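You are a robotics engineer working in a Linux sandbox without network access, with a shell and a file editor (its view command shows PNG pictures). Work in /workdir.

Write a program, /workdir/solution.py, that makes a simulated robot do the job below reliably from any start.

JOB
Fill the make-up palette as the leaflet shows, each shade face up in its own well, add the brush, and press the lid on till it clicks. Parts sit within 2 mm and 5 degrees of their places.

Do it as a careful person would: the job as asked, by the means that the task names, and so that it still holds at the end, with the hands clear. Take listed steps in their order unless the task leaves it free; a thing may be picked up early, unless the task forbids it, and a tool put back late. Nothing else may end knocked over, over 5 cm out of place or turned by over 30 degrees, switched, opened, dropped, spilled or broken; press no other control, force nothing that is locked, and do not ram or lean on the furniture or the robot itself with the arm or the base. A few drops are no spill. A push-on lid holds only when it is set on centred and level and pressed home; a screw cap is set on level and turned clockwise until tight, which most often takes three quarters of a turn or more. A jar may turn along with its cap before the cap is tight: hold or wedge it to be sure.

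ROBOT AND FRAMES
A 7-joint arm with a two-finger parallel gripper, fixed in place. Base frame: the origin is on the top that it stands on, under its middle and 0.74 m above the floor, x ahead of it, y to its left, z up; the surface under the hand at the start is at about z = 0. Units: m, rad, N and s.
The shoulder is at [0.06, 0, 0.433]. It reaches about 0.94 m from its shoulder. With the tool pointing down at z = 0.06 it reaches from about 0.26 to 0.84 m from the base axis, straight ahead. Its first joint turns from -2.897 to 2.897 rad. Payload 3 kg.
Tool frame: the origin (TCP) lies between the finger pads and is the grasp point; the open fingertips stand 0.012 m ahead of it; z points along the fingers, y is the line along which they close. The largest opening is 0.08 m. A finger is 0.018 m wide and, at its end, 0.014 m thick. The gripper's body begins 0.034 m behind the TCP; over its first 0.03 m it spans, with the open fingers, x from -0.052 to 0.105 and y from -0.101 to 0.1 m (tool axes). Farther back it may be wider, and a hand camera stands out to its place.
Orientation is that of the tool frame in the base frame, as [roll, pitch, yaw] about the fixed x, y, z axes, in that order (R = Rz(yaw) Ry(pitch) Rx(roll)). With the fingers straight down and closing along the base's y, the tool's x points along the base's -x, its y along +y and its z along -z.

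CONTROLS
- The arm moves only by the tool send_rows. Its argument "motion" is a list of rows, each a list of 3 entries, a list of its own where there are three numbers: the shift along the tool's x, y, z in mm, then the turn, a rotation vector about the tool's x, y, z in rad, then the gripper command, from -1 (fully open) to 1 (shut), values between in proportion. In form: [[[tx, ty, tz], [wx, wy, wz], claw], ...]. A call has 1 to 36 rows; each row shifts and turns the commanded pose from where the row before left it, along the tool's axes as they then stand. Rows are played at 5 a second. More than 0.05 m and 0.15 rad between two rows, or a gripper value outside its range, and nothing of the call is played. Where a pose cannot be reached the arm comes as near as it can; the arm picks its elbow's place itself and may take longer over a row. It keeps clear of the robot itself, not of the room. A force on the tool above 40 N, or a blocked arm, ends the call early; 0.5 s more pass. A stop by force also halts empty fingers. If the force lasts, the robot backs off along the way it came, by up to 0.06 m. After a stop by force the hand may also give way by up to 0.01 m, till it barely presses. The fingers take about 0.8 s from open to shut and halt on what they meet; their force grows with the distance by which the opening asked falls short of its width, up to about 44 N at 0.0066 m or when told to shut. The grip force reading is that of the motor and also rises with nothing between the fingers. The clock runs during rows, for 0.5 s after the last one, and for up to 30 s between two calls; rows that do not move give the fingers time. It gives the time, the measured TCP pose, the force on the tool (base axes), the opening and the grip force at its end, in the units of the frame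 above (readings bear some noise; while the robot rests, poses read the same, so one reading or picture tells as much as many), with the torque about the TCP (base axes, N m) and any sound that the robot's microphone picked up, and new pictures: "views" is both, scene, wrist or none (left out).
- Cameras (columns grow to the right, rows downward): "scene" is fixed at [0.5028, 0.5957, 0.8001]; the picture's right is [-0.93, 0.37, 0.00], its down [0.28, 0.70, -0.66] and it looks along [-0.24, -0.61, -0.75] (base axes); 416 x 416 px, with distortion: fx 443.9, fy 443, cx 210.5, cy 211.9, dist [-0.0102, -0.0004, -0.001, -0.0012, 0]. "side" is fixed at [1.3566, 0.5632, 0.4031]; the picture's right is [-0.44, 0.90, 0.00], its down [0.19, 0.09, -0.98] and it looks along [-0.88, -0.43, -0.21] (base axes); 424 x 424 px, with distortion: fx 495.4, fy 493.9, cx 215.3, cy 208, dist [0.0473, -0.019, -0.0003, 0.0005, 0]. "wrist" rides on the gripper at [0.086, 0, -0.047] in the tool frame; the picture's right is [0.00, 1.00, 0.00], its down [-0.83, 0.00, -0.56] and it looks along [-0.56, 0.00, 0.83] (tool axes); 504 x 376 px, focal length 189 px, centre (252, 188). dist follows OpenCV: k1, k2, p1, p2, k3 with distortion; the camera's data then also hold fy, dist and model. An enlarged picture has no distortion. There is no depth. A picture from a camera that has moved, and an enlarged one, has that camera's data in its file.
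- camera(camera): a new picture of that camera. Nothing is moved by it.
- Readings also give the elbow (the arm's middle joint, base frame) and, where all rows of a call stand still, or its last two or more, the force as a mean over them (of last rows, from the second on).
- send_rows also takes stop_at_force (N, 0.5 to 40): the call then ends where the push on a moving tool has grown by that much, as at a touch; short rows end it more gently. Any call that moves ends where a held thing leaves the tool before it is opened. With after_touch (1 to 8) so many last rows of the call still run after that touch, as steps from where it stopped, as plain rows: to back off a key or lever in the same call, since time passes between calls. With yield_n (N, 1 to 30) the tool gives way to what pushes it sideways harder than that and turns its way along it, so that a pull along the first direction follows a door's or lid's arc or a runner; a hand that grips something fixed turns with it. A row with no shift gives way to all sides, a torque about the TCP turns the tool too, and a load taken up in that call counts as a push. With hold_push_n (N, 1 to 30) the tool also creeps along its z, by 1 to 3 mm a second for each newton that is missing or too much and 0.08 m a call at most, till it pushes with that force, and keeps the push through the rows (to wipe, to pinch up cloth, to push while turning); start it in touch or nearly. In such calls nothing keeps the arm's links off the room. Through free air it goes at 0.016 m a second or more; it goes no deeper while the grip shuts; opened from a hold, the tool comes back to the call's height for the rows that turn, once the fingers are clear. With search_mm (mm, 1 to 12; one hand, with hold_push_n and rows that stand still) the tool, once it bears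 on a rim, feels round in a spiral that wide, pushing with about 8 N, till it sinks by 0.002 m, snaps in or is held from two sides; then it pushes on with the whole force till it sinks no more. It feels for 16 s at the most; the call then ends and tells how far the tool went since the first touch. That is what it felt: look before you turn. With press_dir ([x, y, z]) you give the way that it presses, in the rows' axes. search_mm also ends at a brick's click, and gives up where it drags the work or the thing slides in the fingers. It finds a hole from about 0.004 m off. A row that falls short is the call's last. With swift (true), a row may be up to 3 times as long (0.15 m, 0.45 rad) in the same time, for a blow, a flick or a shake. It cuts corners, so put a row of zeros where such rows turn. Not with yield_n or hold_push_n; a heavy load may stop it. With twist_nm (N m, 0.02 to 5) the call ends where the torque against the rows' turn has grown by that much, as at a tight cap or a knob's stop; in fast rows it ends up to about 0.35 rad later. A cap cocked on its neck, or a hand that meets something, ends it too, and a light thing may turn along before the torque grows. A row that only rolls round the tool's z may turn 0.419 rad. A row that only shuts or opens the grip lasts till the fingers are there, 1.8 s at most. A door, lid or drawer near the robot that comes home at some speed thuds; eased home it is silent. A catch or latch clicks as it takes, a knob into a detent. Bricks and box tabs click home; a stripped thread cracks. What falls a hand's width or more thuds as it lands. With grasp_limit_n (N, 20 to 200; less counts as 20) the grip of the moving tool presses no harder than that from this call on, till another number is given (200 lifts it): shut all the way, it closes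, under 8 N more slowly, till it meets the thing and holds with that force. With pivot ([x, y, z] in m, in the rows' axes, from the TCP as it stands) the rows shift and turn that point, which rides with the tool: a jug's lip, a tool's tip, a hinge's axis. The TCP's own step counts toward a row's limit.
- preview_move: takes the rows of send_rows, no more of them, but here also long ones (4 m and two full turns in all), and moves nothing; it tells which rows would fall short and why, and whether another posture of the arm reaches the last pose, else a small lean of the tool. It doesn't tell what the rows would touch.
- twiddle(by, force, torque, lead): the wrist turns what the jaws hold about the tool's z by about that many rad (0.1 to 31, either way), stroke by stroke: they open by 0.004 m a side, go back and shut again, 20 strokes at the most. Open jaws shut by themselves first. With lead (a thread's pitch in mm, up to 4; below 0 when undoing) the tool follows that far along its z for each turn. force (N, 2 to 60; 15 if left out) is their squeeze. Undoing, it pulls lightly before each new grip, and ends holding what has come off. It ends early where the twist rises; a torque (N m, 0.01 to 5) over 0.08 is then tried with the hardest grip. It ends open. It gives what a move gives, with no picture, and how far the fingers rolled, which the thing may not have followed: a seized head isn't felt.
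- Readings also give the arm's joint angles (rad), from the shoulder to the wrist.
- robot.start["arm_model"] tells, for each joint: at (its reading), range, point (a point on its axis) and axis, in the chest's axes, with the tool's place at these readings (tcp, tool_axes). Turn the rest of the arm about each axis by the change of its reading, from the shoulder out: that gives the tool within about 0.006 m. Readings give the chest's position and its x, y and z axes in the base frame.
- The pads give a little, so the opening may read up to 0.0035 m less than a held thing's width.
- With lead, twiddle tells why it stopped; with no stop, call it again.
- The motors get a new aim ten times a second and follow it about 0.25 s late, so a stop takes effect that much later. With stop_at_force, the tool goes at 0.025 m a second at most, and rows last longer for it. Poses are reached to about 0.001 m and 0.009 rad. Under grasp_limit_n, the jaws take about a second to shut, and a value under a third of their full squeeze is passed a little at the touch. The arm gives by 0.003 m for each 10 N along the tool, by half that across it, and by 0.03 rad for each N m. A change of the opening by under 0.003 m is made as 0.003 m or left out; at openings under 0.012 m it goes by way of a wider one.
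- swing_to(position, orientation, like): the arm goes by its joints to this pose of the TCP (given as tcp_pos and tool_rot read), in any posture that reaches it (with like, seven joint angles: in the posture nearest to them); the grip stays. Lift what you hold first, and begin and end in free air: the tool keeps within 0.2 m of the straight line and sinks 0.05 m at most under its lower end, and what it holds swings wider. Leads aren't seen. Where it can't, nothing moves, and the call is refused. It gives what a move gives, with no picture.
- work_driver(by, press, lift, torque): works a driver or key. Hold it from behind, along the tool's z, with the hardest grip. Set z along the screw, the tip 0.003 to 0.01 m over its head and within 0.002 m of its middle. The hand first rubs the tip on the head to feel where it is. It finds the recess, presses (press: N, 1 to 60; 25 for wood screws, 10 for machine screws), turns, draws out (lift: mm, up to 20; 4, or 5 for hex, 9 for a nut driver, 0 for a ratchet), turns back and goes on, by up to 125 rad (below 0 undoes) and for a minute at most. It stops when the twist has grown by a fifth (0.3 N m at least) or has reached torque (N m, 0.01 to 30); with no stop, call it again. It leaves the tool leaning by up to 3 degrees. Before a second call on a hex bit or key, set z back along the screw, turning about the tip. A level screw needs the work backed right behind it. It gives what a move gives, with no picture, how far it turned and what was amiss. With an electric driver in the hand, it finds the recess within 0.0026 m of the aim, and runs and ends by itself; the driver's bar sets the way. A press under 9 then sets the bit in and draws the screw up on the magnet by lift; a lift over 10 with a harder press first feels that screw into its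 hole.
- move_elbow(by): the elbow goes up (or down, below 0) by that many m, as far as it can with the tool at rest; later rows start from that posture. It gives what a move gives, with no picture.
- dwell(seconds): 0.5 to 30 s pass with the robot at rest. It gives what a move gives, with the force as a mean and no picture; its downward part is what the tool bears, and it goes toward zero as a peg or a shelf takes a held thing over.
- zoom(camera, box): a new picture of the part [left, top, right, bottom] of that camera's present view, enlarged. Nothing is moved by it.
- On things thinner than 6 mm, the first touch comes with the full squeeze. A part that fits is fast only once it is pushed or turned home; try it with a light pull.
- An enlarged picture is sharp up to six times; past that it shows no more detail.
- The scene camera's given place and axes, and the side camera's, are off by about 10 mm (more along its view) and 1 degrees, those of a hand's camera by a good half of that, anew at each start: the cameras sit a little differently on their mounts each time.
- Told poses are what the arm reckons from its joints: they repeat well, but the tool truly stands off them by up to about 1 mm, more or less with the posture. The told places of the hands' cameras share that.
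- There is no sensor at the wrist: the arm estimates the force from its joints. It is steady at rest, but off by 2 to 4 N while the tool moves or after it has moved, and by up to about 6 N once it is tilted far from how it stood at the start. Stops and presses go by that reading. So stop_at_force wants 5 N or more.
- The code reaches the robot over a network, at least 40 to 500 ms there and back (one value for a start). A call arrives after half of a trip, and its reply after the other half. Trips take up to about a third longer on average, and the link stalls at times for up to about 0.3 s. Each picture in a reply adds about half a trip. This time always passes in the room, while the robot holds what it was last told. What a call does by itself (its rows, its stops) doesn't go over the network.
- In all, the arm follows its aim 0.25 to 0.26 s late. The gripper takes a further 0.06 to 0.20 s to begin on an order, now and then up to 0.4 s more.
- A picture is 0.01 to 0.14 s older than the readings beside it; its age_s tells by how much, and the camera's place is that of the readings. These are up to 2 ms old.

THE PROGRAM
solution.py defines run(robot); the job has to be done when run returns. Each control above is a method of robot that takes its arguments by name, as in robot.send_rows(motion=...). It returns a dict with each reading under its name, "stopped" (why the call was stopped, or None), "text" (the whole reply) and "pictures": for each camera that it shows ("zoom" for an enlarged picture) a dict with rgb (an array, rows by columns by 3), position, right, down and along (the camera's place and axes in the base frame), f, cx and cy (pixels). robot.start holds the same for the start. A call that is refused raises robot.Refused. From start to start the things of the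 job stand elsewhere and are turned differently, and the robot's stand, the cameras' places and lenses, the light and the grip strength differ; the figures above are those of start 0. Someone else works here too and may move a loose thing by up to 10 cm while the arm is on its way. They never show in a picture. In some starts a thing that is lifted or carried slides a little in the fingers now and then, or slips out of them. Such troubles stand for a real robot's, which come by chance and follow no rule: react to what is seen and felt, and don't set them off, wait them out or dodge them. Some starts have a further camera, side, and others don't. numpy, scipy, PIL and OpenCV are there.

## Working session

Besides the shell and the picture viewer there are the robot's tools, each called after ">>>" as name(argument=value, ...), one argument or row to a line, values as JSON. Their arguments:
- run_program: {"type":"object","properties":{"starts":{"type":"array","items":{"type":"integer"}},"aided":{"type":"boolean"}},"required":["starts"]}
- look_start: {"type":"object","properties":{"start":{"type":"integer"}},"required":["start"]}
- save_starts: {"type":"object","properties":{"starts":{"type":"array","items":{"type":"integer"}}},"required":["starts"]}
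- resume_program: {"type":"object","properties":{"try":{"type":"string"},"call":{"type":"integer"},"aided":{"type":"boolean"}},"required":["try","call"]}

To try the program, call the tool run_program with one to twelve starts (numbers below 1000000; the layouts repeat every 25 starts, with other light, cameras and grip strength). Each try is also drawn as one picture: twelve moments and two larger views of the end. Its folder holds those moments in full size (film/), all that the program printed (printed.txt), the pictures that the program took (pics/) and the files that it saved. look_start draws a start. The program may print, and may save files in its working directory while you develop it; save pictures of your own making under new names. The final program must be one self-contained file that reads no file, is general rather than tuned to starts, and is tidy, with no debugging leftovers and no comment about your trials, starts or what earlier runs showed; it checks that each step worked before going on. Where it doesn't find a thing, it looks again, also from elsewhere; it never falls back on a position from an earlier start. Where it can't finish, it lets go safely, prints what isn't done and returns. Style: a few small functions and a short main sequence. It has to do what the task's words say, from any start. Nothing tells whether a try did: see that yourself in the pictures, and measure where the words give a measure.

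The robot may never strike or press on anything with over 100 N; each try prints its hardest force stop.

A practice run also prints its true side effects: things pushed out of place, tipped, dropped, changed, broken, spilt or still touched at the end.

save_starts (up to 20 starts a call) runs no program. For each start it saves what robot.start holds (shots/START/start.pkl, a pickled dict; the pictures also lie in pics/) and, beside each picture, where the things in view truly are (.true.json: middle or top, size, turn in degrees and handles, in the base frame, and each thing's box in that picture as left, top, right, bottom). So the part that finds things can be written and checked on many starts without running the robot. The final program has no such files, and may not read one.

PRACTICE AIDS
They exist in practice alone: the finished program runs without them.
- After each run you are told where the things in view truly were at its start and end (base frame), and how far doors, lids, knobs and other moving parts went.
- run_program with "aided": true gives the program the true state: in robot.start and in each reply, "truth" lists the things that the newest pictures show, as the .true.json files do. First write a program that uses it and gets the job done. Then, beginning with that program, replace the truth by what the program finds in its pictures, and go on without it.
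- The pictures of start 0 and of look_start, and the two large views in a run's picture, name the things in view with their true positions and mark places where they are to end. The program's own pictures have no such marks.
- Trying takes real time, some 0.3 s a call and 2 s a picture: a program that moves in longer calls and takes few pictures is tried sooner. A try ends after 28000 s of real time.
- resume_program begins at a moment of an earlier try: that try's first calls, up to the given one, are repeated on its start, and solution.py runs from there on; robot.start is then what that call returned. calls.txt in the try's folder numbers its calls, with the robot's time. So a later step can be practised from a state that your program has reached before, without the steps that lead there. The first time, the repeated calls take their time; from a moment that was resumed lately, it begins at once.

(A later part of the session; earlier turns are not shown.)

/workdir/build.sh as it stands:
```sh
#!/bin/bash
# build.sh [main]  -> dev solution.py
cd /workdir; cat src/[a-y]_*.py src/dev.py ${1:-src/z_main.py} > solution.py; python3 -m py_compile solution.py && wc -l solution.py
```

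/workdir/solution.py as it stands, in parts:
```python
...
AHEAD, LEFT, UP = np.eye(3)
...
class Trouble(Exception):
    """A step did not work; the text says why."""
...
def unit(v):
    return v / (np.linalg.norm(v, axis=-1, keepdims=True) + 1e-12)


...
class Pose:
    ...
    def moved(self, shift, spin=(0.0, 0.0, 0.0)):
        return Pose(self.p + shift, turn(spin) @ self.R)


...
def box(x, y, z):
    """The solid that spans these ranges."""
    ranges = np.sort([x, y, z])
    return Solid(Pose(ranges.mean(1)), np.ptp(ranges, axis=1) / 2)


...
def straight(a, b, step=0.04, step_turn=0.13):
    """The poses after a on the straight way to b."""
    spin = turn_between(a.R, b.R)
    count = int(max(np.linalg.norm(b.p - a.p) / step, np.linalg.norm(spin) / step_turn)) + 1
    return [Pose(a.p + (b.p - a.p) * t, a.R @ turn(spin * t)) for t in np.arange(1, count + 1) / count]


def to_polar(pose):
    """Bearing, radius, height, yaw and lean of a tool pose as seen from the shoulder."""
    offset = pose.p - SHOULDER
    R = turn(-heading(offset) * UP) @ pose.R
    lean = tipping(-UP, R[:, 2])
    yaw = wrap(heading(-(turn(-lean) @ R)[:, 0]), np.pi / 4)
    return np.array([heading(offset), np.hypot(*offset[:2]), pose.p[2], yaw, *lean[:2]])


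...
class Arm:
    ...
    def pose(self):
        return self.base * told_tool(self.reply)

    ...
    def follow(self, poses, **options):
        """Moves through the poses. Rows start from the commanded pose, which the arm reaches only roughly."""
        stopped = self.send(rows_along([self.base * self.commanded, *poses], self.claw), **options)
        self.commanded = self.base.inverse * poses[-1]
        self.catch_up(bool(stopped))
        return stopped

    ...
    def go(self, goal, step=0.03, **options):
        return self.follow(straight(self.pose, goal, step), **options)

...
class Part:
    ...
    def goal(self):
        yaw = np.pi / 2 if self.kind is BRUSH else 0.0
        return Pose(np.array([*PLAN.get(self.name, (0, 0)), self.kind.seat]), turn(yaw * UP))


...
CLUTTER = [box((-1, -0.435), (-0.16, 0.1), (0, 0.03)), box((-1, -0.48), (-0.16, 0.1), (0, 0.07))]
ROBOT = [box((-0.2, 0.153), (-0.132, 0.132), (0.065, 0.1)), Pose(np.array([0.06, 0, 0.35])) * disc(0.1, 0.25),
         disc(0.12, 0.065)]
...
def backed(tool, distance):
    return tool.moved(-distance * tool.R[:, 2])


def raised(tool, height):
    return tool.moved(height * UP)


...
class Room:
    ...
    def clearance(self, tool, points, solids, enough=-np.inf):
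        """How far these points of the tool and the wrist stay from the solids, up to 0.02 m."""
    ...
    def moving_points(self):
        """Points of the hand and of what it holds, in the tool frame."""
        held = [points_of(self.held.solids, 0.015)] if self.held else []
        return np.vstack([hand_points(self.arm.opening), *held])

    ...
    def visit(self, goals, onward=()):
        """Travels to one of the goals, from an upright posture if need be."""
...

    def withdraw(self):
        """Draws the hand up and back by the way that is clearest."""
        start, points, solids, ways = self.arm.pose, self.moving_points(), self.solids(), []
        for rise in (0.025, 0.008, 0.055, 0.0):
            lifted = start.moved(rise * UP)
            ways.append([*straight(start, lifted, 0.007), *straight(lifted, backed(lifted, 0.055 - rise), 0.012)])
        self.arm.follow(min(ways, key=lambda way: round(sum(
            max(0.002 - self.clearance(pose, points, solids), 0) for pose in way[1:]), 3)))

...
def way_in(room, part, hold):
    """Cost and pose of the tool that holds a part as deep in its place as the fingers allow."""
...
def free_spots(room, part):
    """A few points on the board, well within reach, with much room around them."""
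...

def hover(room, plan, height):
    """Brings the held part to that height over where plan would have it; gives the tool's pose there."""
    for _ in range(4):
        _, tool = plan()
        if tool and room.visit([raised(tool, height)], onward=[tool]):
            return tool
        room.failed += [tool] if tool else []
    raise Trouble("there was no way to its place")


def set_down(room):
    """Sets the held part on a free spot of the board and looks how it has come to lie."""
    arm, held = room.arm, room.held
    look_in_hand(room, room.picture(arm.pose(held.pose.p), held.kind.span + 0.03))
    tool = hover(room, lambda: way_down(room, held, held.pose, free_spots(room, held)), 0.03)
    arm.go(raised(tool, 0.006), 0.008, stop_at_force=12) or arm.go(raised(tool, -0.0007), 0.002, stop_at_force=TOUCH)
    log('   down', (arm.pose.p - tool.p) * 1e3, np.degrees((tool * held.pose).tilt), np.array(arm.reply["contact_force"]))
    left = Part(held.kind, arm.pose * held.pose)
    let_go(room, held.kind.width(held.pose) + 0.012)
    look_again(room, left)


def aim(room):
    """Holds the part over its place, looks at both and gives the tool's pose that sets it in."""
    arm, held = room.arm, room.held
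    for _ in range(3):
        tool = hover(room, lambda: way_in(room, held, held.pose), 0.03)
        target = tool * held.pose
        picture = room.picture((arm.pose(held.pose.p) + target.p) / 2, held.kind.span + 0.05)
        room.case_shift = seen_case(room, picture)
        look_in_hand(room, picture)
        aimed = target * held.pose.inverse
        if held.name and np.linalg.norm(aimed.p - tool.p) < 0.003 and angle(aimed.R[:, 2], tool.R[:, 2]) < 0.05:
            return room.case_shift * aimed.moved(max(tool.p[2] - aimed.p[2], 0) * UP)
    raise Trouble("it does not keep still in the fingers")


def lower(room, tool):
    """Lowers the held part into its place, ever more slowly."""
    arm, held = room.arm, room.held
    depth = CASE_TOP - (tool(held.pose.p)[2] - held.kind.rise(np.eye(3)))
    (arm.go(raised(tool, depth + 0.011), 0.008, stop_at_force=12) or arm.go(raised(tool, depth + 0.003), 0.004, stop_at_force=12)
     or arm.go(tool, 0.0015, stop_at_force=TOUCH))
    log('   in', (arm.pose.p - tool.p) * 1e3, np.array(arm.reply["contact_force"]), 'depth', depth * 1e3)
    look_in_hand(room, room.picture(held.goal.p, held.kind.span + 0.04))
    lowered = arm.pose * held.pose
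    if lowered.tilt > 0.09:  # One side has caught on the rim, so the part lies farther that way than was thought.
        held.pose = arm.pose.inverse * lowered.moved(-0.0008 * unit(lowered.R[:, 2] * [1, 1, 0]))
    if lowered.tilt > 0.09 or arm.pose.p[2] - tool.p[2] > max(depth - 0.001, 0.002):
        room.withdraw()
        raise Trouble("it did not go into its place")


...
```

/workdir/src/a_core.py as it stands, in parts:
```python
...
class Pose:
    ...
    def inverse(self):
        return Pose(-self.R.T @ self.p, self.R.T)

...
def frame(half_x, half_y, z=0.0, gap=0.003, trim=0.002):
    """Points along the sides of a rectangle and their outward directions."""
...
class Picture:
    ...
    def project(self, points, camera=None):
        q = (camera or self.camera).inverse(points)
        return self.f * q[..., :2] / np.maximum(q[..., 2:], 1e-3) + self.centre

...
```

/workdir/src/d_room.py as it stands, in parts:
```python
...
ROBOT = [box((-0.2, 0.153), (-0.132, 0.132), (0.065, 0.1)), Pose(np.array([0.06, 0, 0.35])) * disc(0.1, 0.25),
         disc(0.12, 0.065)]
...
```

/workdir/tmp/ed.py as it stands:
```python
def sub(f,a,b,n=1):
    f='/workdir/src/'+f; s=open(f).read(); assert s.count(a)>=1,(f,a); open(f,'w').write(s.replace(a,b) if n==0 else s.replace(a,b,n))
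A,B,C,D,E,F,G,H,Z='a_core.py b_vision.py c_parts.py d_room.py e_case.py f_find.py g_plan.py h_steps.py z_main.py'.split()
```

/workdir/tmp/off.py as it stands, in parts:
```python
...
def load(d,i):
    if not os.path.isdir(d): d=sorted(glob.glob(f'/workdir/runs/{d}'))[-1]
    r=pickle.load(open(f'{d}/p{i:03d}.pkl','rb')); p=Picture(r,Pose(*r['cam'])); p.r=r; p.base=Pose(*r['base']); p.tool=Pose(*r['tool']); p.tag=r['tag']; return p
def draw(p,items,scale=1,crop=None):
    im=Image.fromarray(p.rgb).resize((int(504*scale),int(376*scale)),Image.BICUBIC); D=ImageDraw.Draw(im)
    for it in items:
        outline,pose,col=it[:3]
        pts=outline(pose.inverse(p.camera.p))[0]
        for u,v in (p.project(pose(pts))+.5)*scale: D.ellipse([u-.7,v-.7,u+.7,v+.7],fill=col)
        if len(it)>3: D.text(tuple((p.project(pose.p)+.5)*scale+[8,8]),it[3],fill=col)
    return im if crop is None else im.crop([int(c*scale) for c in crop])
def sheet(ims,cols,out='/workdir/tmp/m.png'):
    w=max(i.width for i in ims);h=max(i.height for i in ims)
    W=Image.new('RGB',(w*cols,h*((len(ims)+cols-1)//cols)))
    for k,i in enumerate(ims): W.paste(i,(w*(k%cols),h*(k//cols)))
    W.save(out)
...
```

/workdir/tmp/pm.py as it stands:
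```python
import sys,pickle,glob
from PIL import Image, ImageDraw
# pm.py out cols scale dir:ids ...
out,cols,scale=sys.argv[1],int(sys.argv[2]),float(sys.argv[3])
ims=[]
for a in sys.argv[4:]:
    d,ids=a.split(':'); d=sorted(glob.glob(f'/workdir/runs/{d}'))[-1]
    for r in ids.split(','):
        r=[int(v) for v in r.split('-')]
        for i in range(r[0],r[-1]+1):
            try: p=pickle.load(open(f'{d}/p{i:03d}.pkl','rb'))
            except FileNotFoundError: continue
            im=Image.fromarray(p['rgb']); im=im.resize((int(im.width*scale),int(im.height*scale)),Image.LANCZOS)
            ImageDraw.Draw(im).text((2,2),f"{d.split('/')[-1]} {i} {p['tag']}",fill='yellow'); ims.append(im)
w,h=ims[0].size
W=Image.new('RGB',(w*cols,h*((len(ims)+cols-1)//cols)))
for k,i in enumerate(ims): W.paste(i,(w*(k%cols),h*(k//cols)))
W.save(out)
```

```bash
cd /workdir; ls runs/021_start7 | grep -v pkl; ls runs/021_start7/film; grep -n "== lid" runs/021_start7/log.txt | head -3; awk '/== lid/{f=1} f' runs/021_start7/log.txt | head -40 | cut -c1-200; ls shots/7/pics
```

```text
calls.txt
film
film.png
log.txt
pics
printed.txt
solution.py
00_0s.png
01_38s.png
02_63s.png
03_106s.png
04_159s.png
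05_206s.png
06_285s.png
07_358s.png
08_504s.png
09_705s.png
10_783s.png
11_910s.png
580:== lid None
597:== lid lid
624:== lid None
== lid None
  plan lid cost 0.3986 slant 10.0 hold [0.0, 0.0, 10.0] lean 10.0 open 0.036 free 4.4676
   visit [0.2956, 0.1179, 0.11] ok
      q [-1.562, 0.426, 0.129, 2.515, -0.527, 0.368, -0.349]
  [pic 93] lid t 634.5 cpu 86.0
   pregrasp [0.3357, -0.4172, -0.0] [-0.0, 0.0, 0.0009] 0.6042
   at grip [0.3573, 0.1396, -0.3913] [0.0035, -0.0005, 0.0005] [0.5, 2.7, 0.8]
   shut 0.0208 27.2 0.022 [-0.4, 2.6, 1.6] [0.3227, 0.138, -0.1946]
      no clear route 0.02 -0.0051
   visit [-0.0005, 0.0019, 0.0936] no
      no clear route 0.02 -0.0051
   visit [0.0005, -0.0019, 0.0936] no
      no clear route 0.02 -0.0051
   visit [-0.0005, 0.0019, 0.0936] no
      no clear route 0.02 -0.0051
   visit [0.0005, -0.0019, 0.0936] no
TROUBLE lid there was no way to its place
== lid lid
      no clear route 0.02 -0.0051
   visit [-0.0005, 0.0019, 0.0936] no
      no clear route 0.02 -0.0051
   visit [0.0005, -0.0019, 0.0936] no
      no clear route 0.02 -0.0051
   visit [-0.0005, 0.0019, 0.0936] no
      no clear route 0.02 -0.0051
   visit [0.0005, -0.0019, 0.0936] no
TROUBLE lid there was no way to its place
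  [pic 94] lid t 642.1 cpu 86.1
   in hand [-1.1356, -0.0, 0.9784] [0.0455, 0.1074, 0.008] 0.8238 [np.float64(0.74), np.float64(0.75), np.float64(0.73), np.float64(0.72)]
      hold [0.3401, 0.0126, 10.0821] slide 0.2598
   visit [0.32, 0.0421, 0.0861] ok
      q [-1.613, 0.452, -0.005, 2.615, -0.572, 0.23, -0.269]
   down [0.0144, -0.2696, -0.5346] 0.117 [-0.6, 1.4, 0.3]
   opened 0.0338 [0.5, 1.5, 1.1]
   visit [0.3307, -0.0136, 0.2173] ok
      q [-1.913, -0.117, 0.234, 2.902, 0.075, 0.353, -1.141]
  [pic 95] lid t 653.1 cpu 87.0
  inspect lid [0.32, 0.0397, 0.0457] -> [0.3202, 0.0398, 0.0455] 0.2625 0.8447
   visit [0.2658, 0.0386, 0.2171] ok
      q [-1.988, -0.159, 0.604, 2.923, 0.25, 0.361, 0.738]
000_scene.json
000_scene.png
000_scene.true.json
000_side.json
000_side.png
000_side.true.json
000_wrist.json
000_wrist.png
000_wrist.true.json
```

```bash
cd /workdir; python3 tmp/pm.py tmp/m.png 3 1.3 021_start7:2-5,91-92; python3 - <<'E'
from PIL import Image
a=Image.open('/workdir/shots/7/pics/000_scene.png');b=Image.open('/workdir/shots/7/pics/000_side.png');c=Image.open('/workdir/runs/021_start7/film/11_910s.png')
print(a.size,b.size,c.size)
W=Image.new('RGB',(832*2,850));W.paste(a.resize((832,832),Image.LANCZOS),(0,0));W.paste(b.resize((848,848),Image.LANCZOS),(832,0));W.save('/workdir/tmp/m2.png')
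E
```

```text
(416, 416) (424, 424) (640, 400)
```

View /workdir/tmp/m.png

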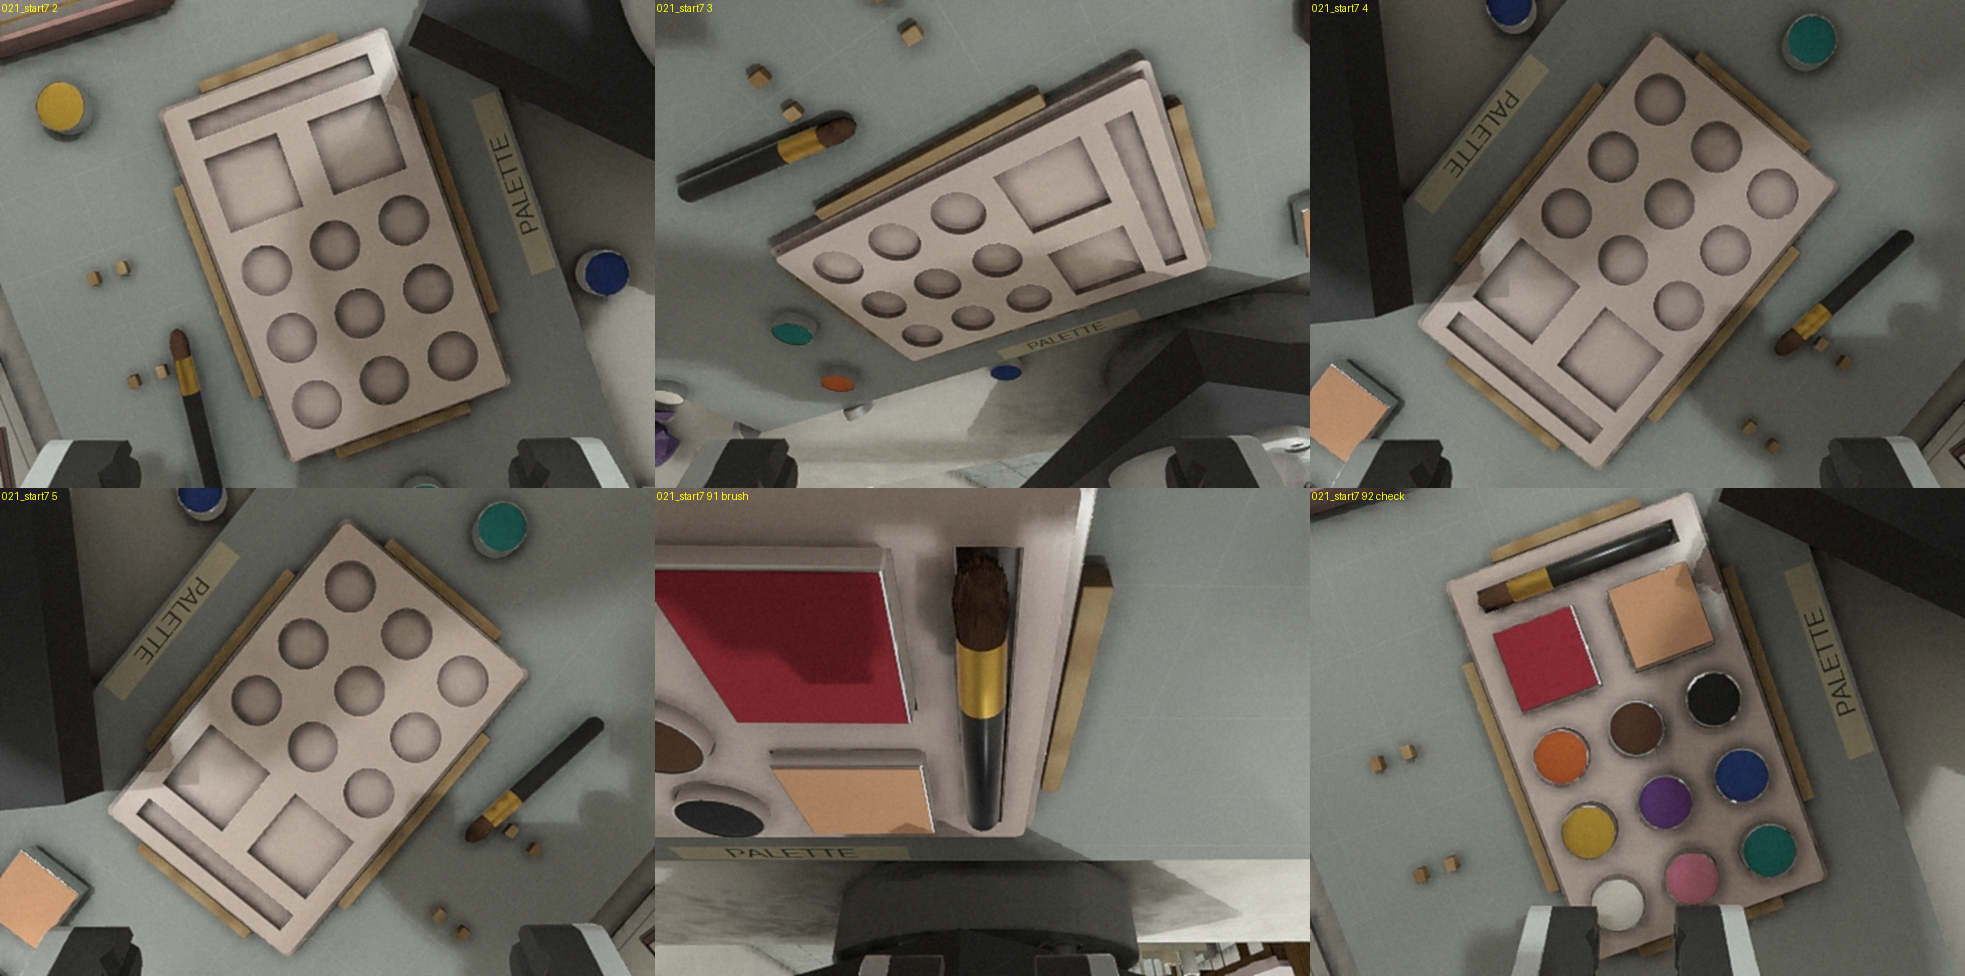

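View /workdir/tmp/m2.png

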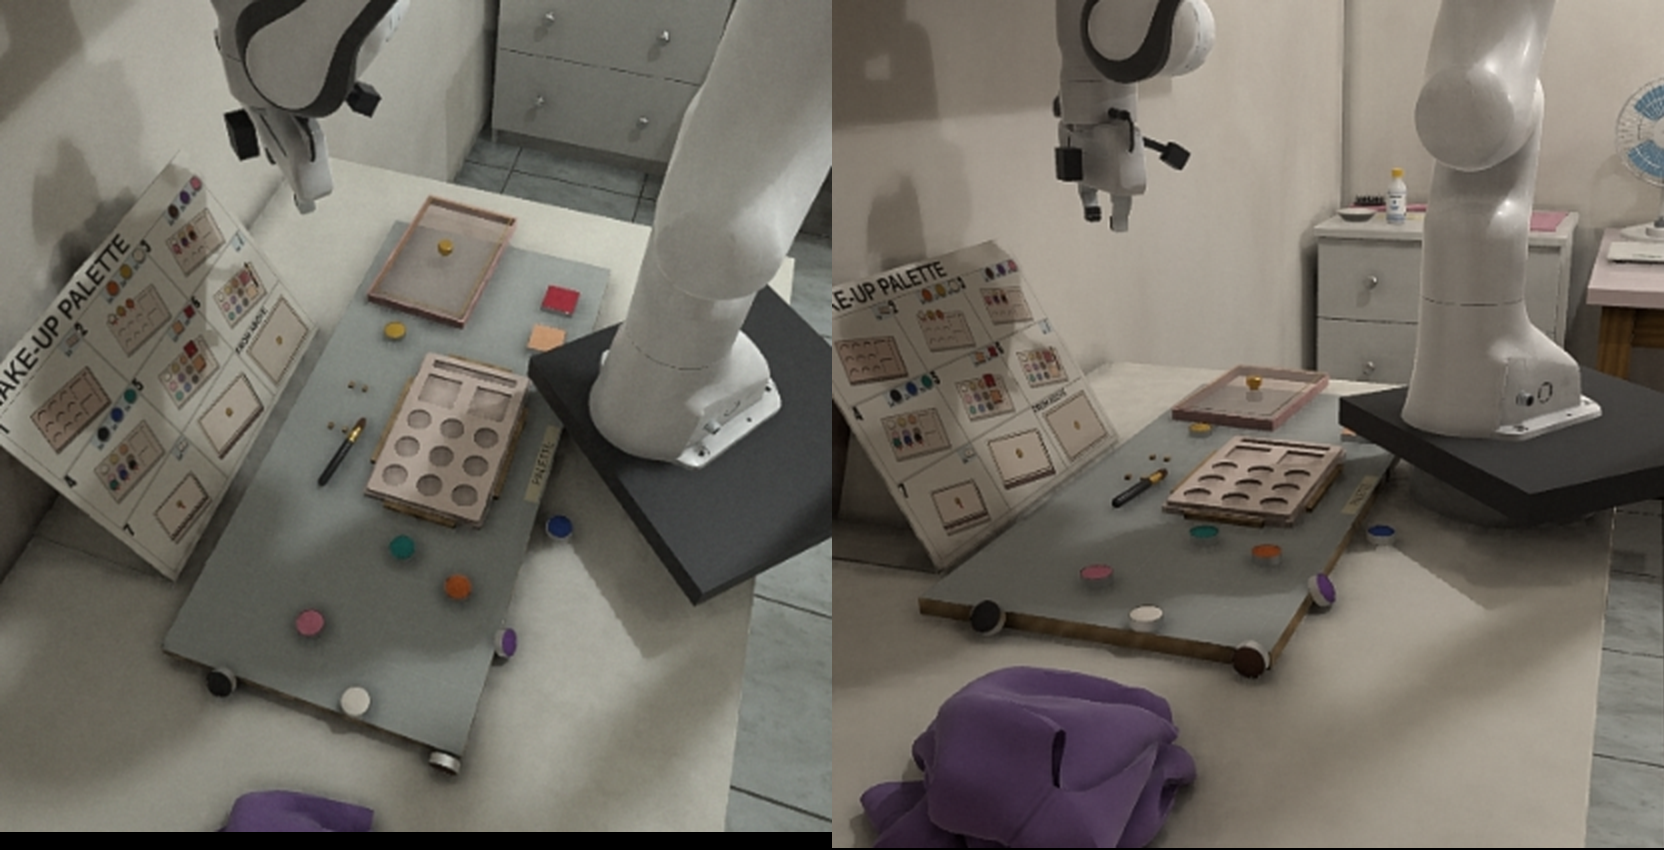

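```bash
cd /workdir; cat > tmp/t1.py <<'E'
exec(open('/workdir/tmp/off.py').read())
P=[load('021_start7',i) for i in range(1,100)]
last=P[6]; M=Pose(*last.r['mount']); B=last.base
for p in P[:6]:
    p.camera=B*p.base.inverse*p.camera*Pose(*p.r['mount']).inverse*M; p.base=B
ims=[]
for i in (2,3,4,5,92):
    p=P[i-1]
    def ol(eye):
        a=frame(0.1765,0.132,0.0175,gap=0.006,trim=0)[0]; b=frame(0.1765,0.132,-0.0175,gap=0.006,trim=0)[0]
        return np.vstack([a,b]),None
    im=draw(p,[(ol,B*ROBOT[0].pose,'red')],scale=1.6); ims.append(im)
sheet(ims,3)
print(B.p,B([0.153,0.132,0.065]),B([0.153,-0.132,0.065]))
E
python3 tmp/t1.py
```

```text
[ 0.10044092 -0.26594625  0.        ] [-0.1010865  -0.25112399  0.065     ] [ 0.08556469 -0.06442281  0.065     ]
```

View /workdir/tmp/m.png

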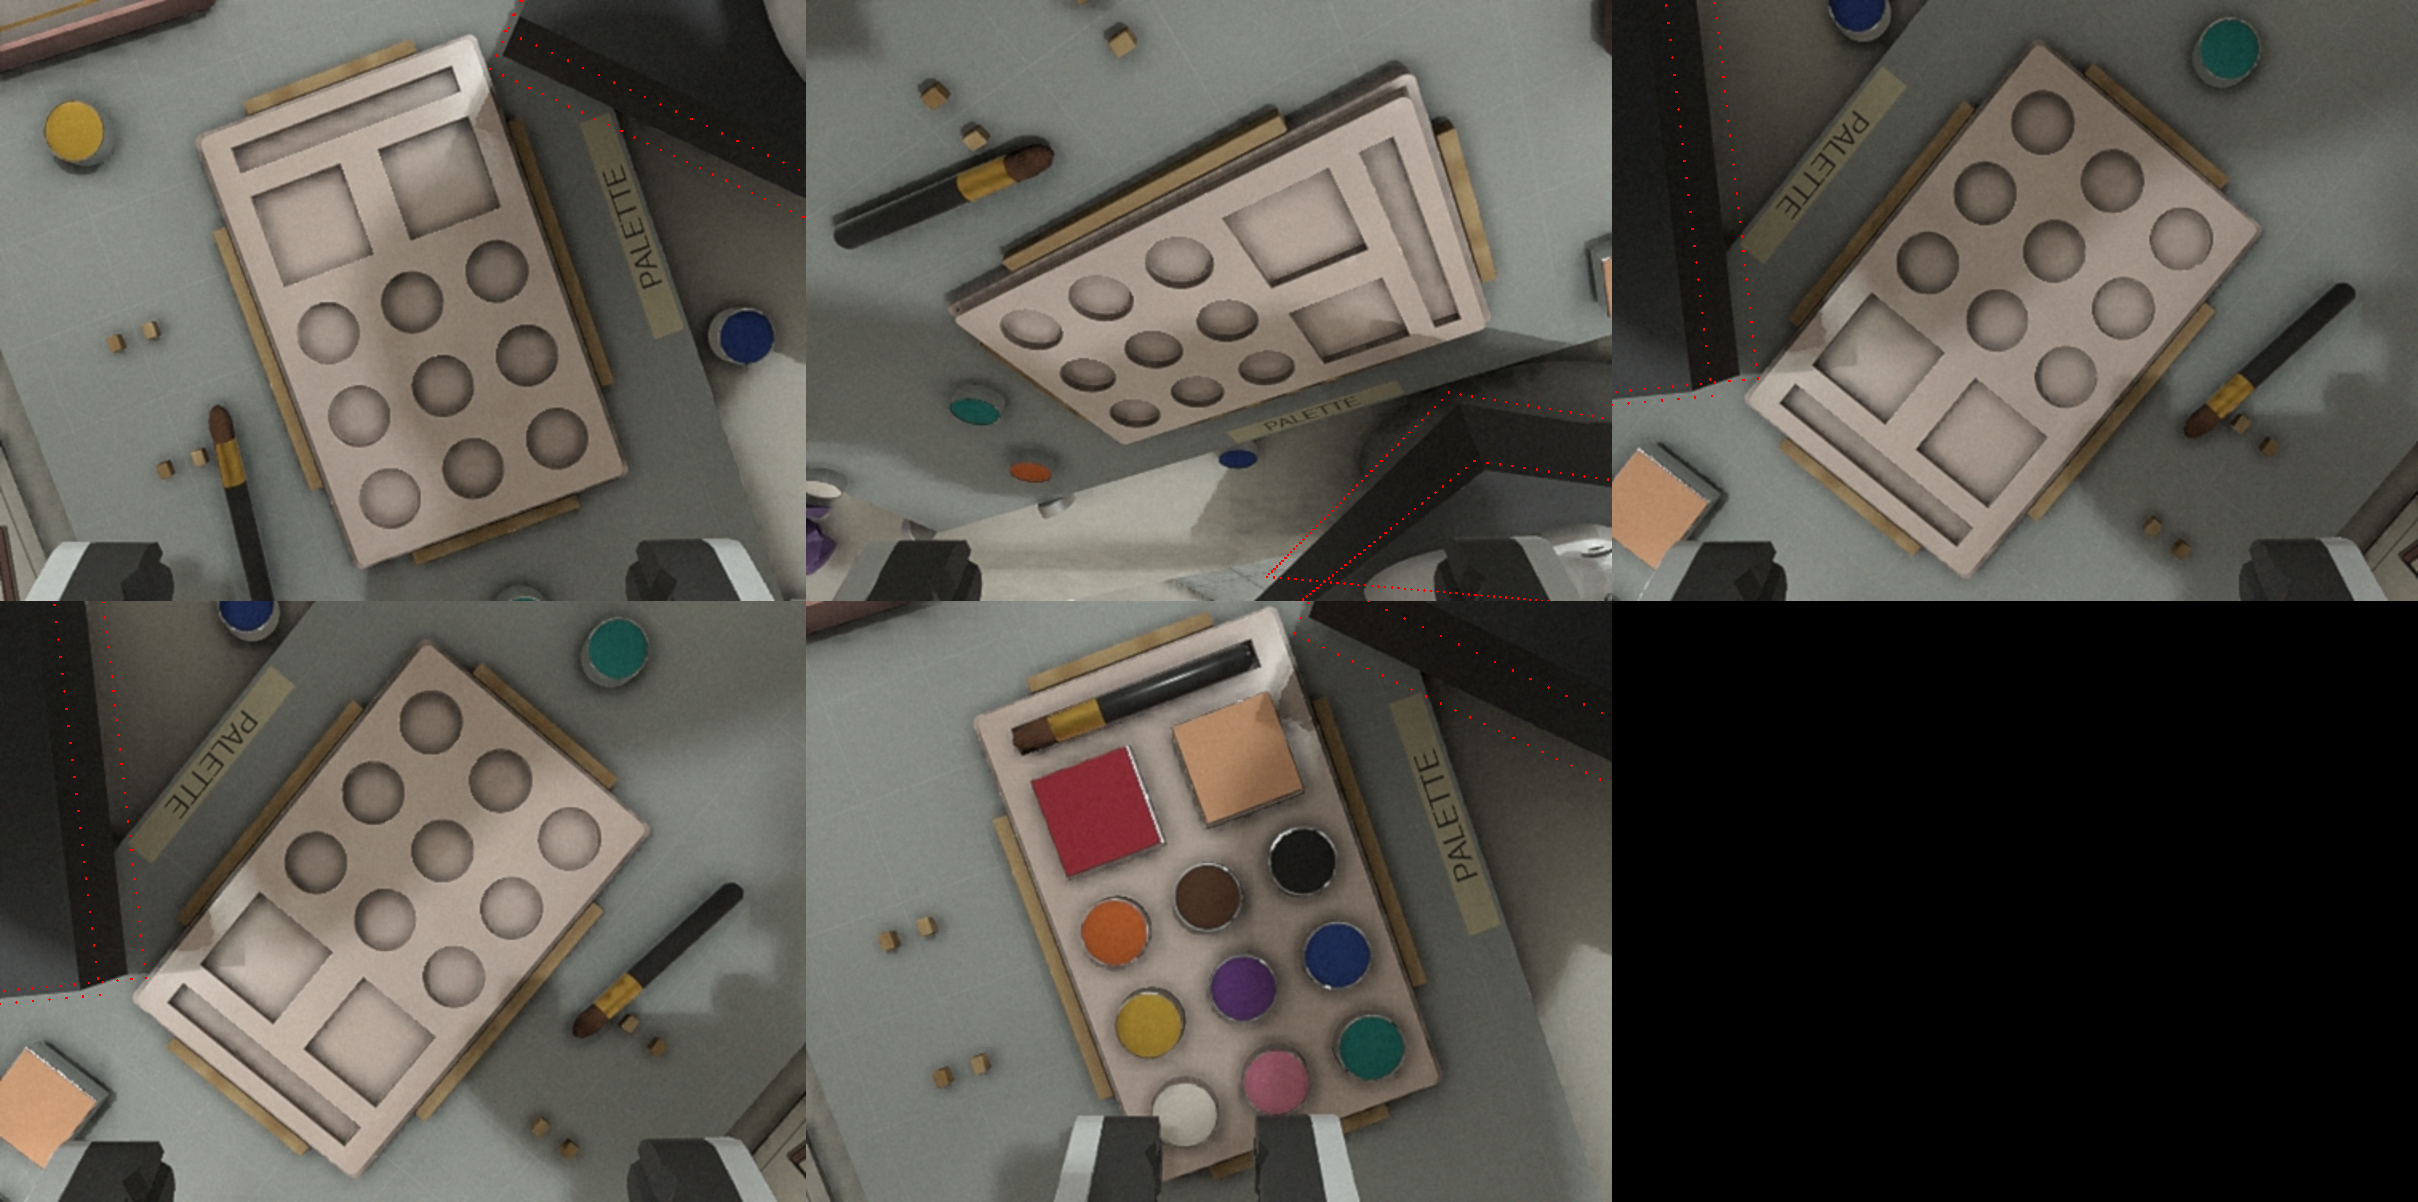

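```bash
cd /workdir; cat >> tmp/t1.py <<'E'
def tri(obs):
    def res(x): return np.concatenate([(P[i-1].project(x)+.5)*1.6-np.array(uv) for i,uv in obs])
    r=least_squares(res,[0.08,-0.07,0.08]); return r.x,B.inverse(r.x),np.abs(r.fun).max()
print(tri([(2,(503,55)),(3,(1459-806,404)),(4,(1739-1612,376)),(5,(126,374)),(92,(503,14))]))
print(tri([(2,(517,17)),(3,(1485-806,469)),(4,(80,388)),(5,(80,388))]))
E
python3 tmp/t1.py
```

```text
[ 0.10044092 -0.26594625  0.        ] [-0.1010865  -0.25112399  0.065     ] [ 0.08556469 -0.06442281  0.065     ]
(array([ 0.08807907, -0.0704326 ,  0.06888237]), array([ 0.14697283, -0.12952756,  0.06888237]), np.float64(0.9704864133739193))
(array([ 0.08788389, -0.07065927,  0.10121827]), array([ 0.1469506 , -0.12922927,  0.10121827]), np.float64(3.5656975371593944))
```

```bash
cd /workdir; cp -r src tmp/src_v3; cat > tmp/e.py <<'E'
exec(open('/workdir/tmp/ed.py').read())
sub(D,"box((-0.2, 0.153), (-0.132, 0.132), (0.065, 0.1))","box((-0.2, 0.15), (-0.131, 0.131), (0.068, 0.102))")
sub(D,'''    def withdraw(self):
        """Draws the hand up and back by the way that is clearest."""
        start, points, solids, ways = self.arm.pose, self.moving_points(), self.solids(), []
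        for rise in (0.025, 0.008, 0.055, 0.0):
            lifted = start.moved(rise * UP)
            ways.append([*straight(start, lifted, 0.007), *straight(lifted, backed(lifted, 0.055 - rise), 0.012)])
''','''    def farther_out(self, tool, distance):
        """The pose that much farther from the robot, whose stand overhangs the board."""
        return tool.moved(distance * unit((tool.p - self.arm.base.p) * [1, 1, 0]))

    def withdraw(self):
        """Draws the hand up and back by the way that is clearest."""
        start, points, solids, ways = self.arm.pose, self.moving_points(), self.solids(), []
        for rise, out in ((0.025, 0), (0.008, 0), (0.055, 0), (0, 0), (0.016, 0.02)):
            corners = [start, raised(start, rise), self.farther_out(raised(start, rise), out)]
            ways.append(through([*corners, backed(corners[-1], 0.055 - rise)], 0.009))
''')
sub(A,'''def to_polar(pose):''','''def through(corners, step):
    """The poses after the first corner on the way through the others."""
    return [pose for a, b in zip(corners, corners[1:]) if np.any(a.p != b.p) for pose in straight(a, b, step)]


def to_polar(pose):''')
sub(H,'''def hover(room, plan, height):
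    """Brings the held part to that height over where plan would have it; gives the tool's pose there."""
    for _ in range(4):
        _, tool = plan()
        if tool and room.visit([raised(tool, height)], onward=[tool]):
            return tool
        room.failed += [tool] if tool else []
    raise Trouble("there was no way to its place")
''','''def hover(room, plan):
    """Brings the held part over where plan would have it, and gives the tool's pose that sets it there."""
    points, solids = room.moving_points(), room.solids()
    for _ in range(6):
        _, tool = plan()
        if not tool:
            break
        over = max((room.farther_out(raised(tool, 0.03), out) for out in (0, 0.01, 0.02)),
                   key=lambda pose: min(room.clearance(pose, points, solids), 0.008))
        if room.visit([over], onward=[tool]):
            return tool
        room.failed.append(tool)
    raise Trouble("there was no way to its place")


def sink(arm, goal):
    """Goes down to the height of goal and then across to it; tells whether something was met."""
    beside = Pose(np.array([*arm.pose.p[:2], goal.p[2]]), goal.R)
    return arm.follow(through([arm.pose, beside, goal], 0.008), stop_at_force=12)
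''')
sub(H,"free_spots(room, held)), 0.03)\n    arm.go(raised(tool, 0.006), 0.008, stop_at_force=12) or","free_spots(room, held)))\n    sink(arm, raised(tool, 0.006)) or")
sub(H,"way_in(room, held, held.pose), 0.03)","way_in(room, held, held.pose))")
sub(H,"(arm.go(raised(tool, depth + 0.011), 0.008, stop_at_force=12) or","(sink(arm, raised(tool, depth + 0.011)) or")
E
python3 tmp/e.py && ./build.sh && python3 -c "import ast;ast.parse(open('solution.py').read())"
```

```text
1611 solution.py
```

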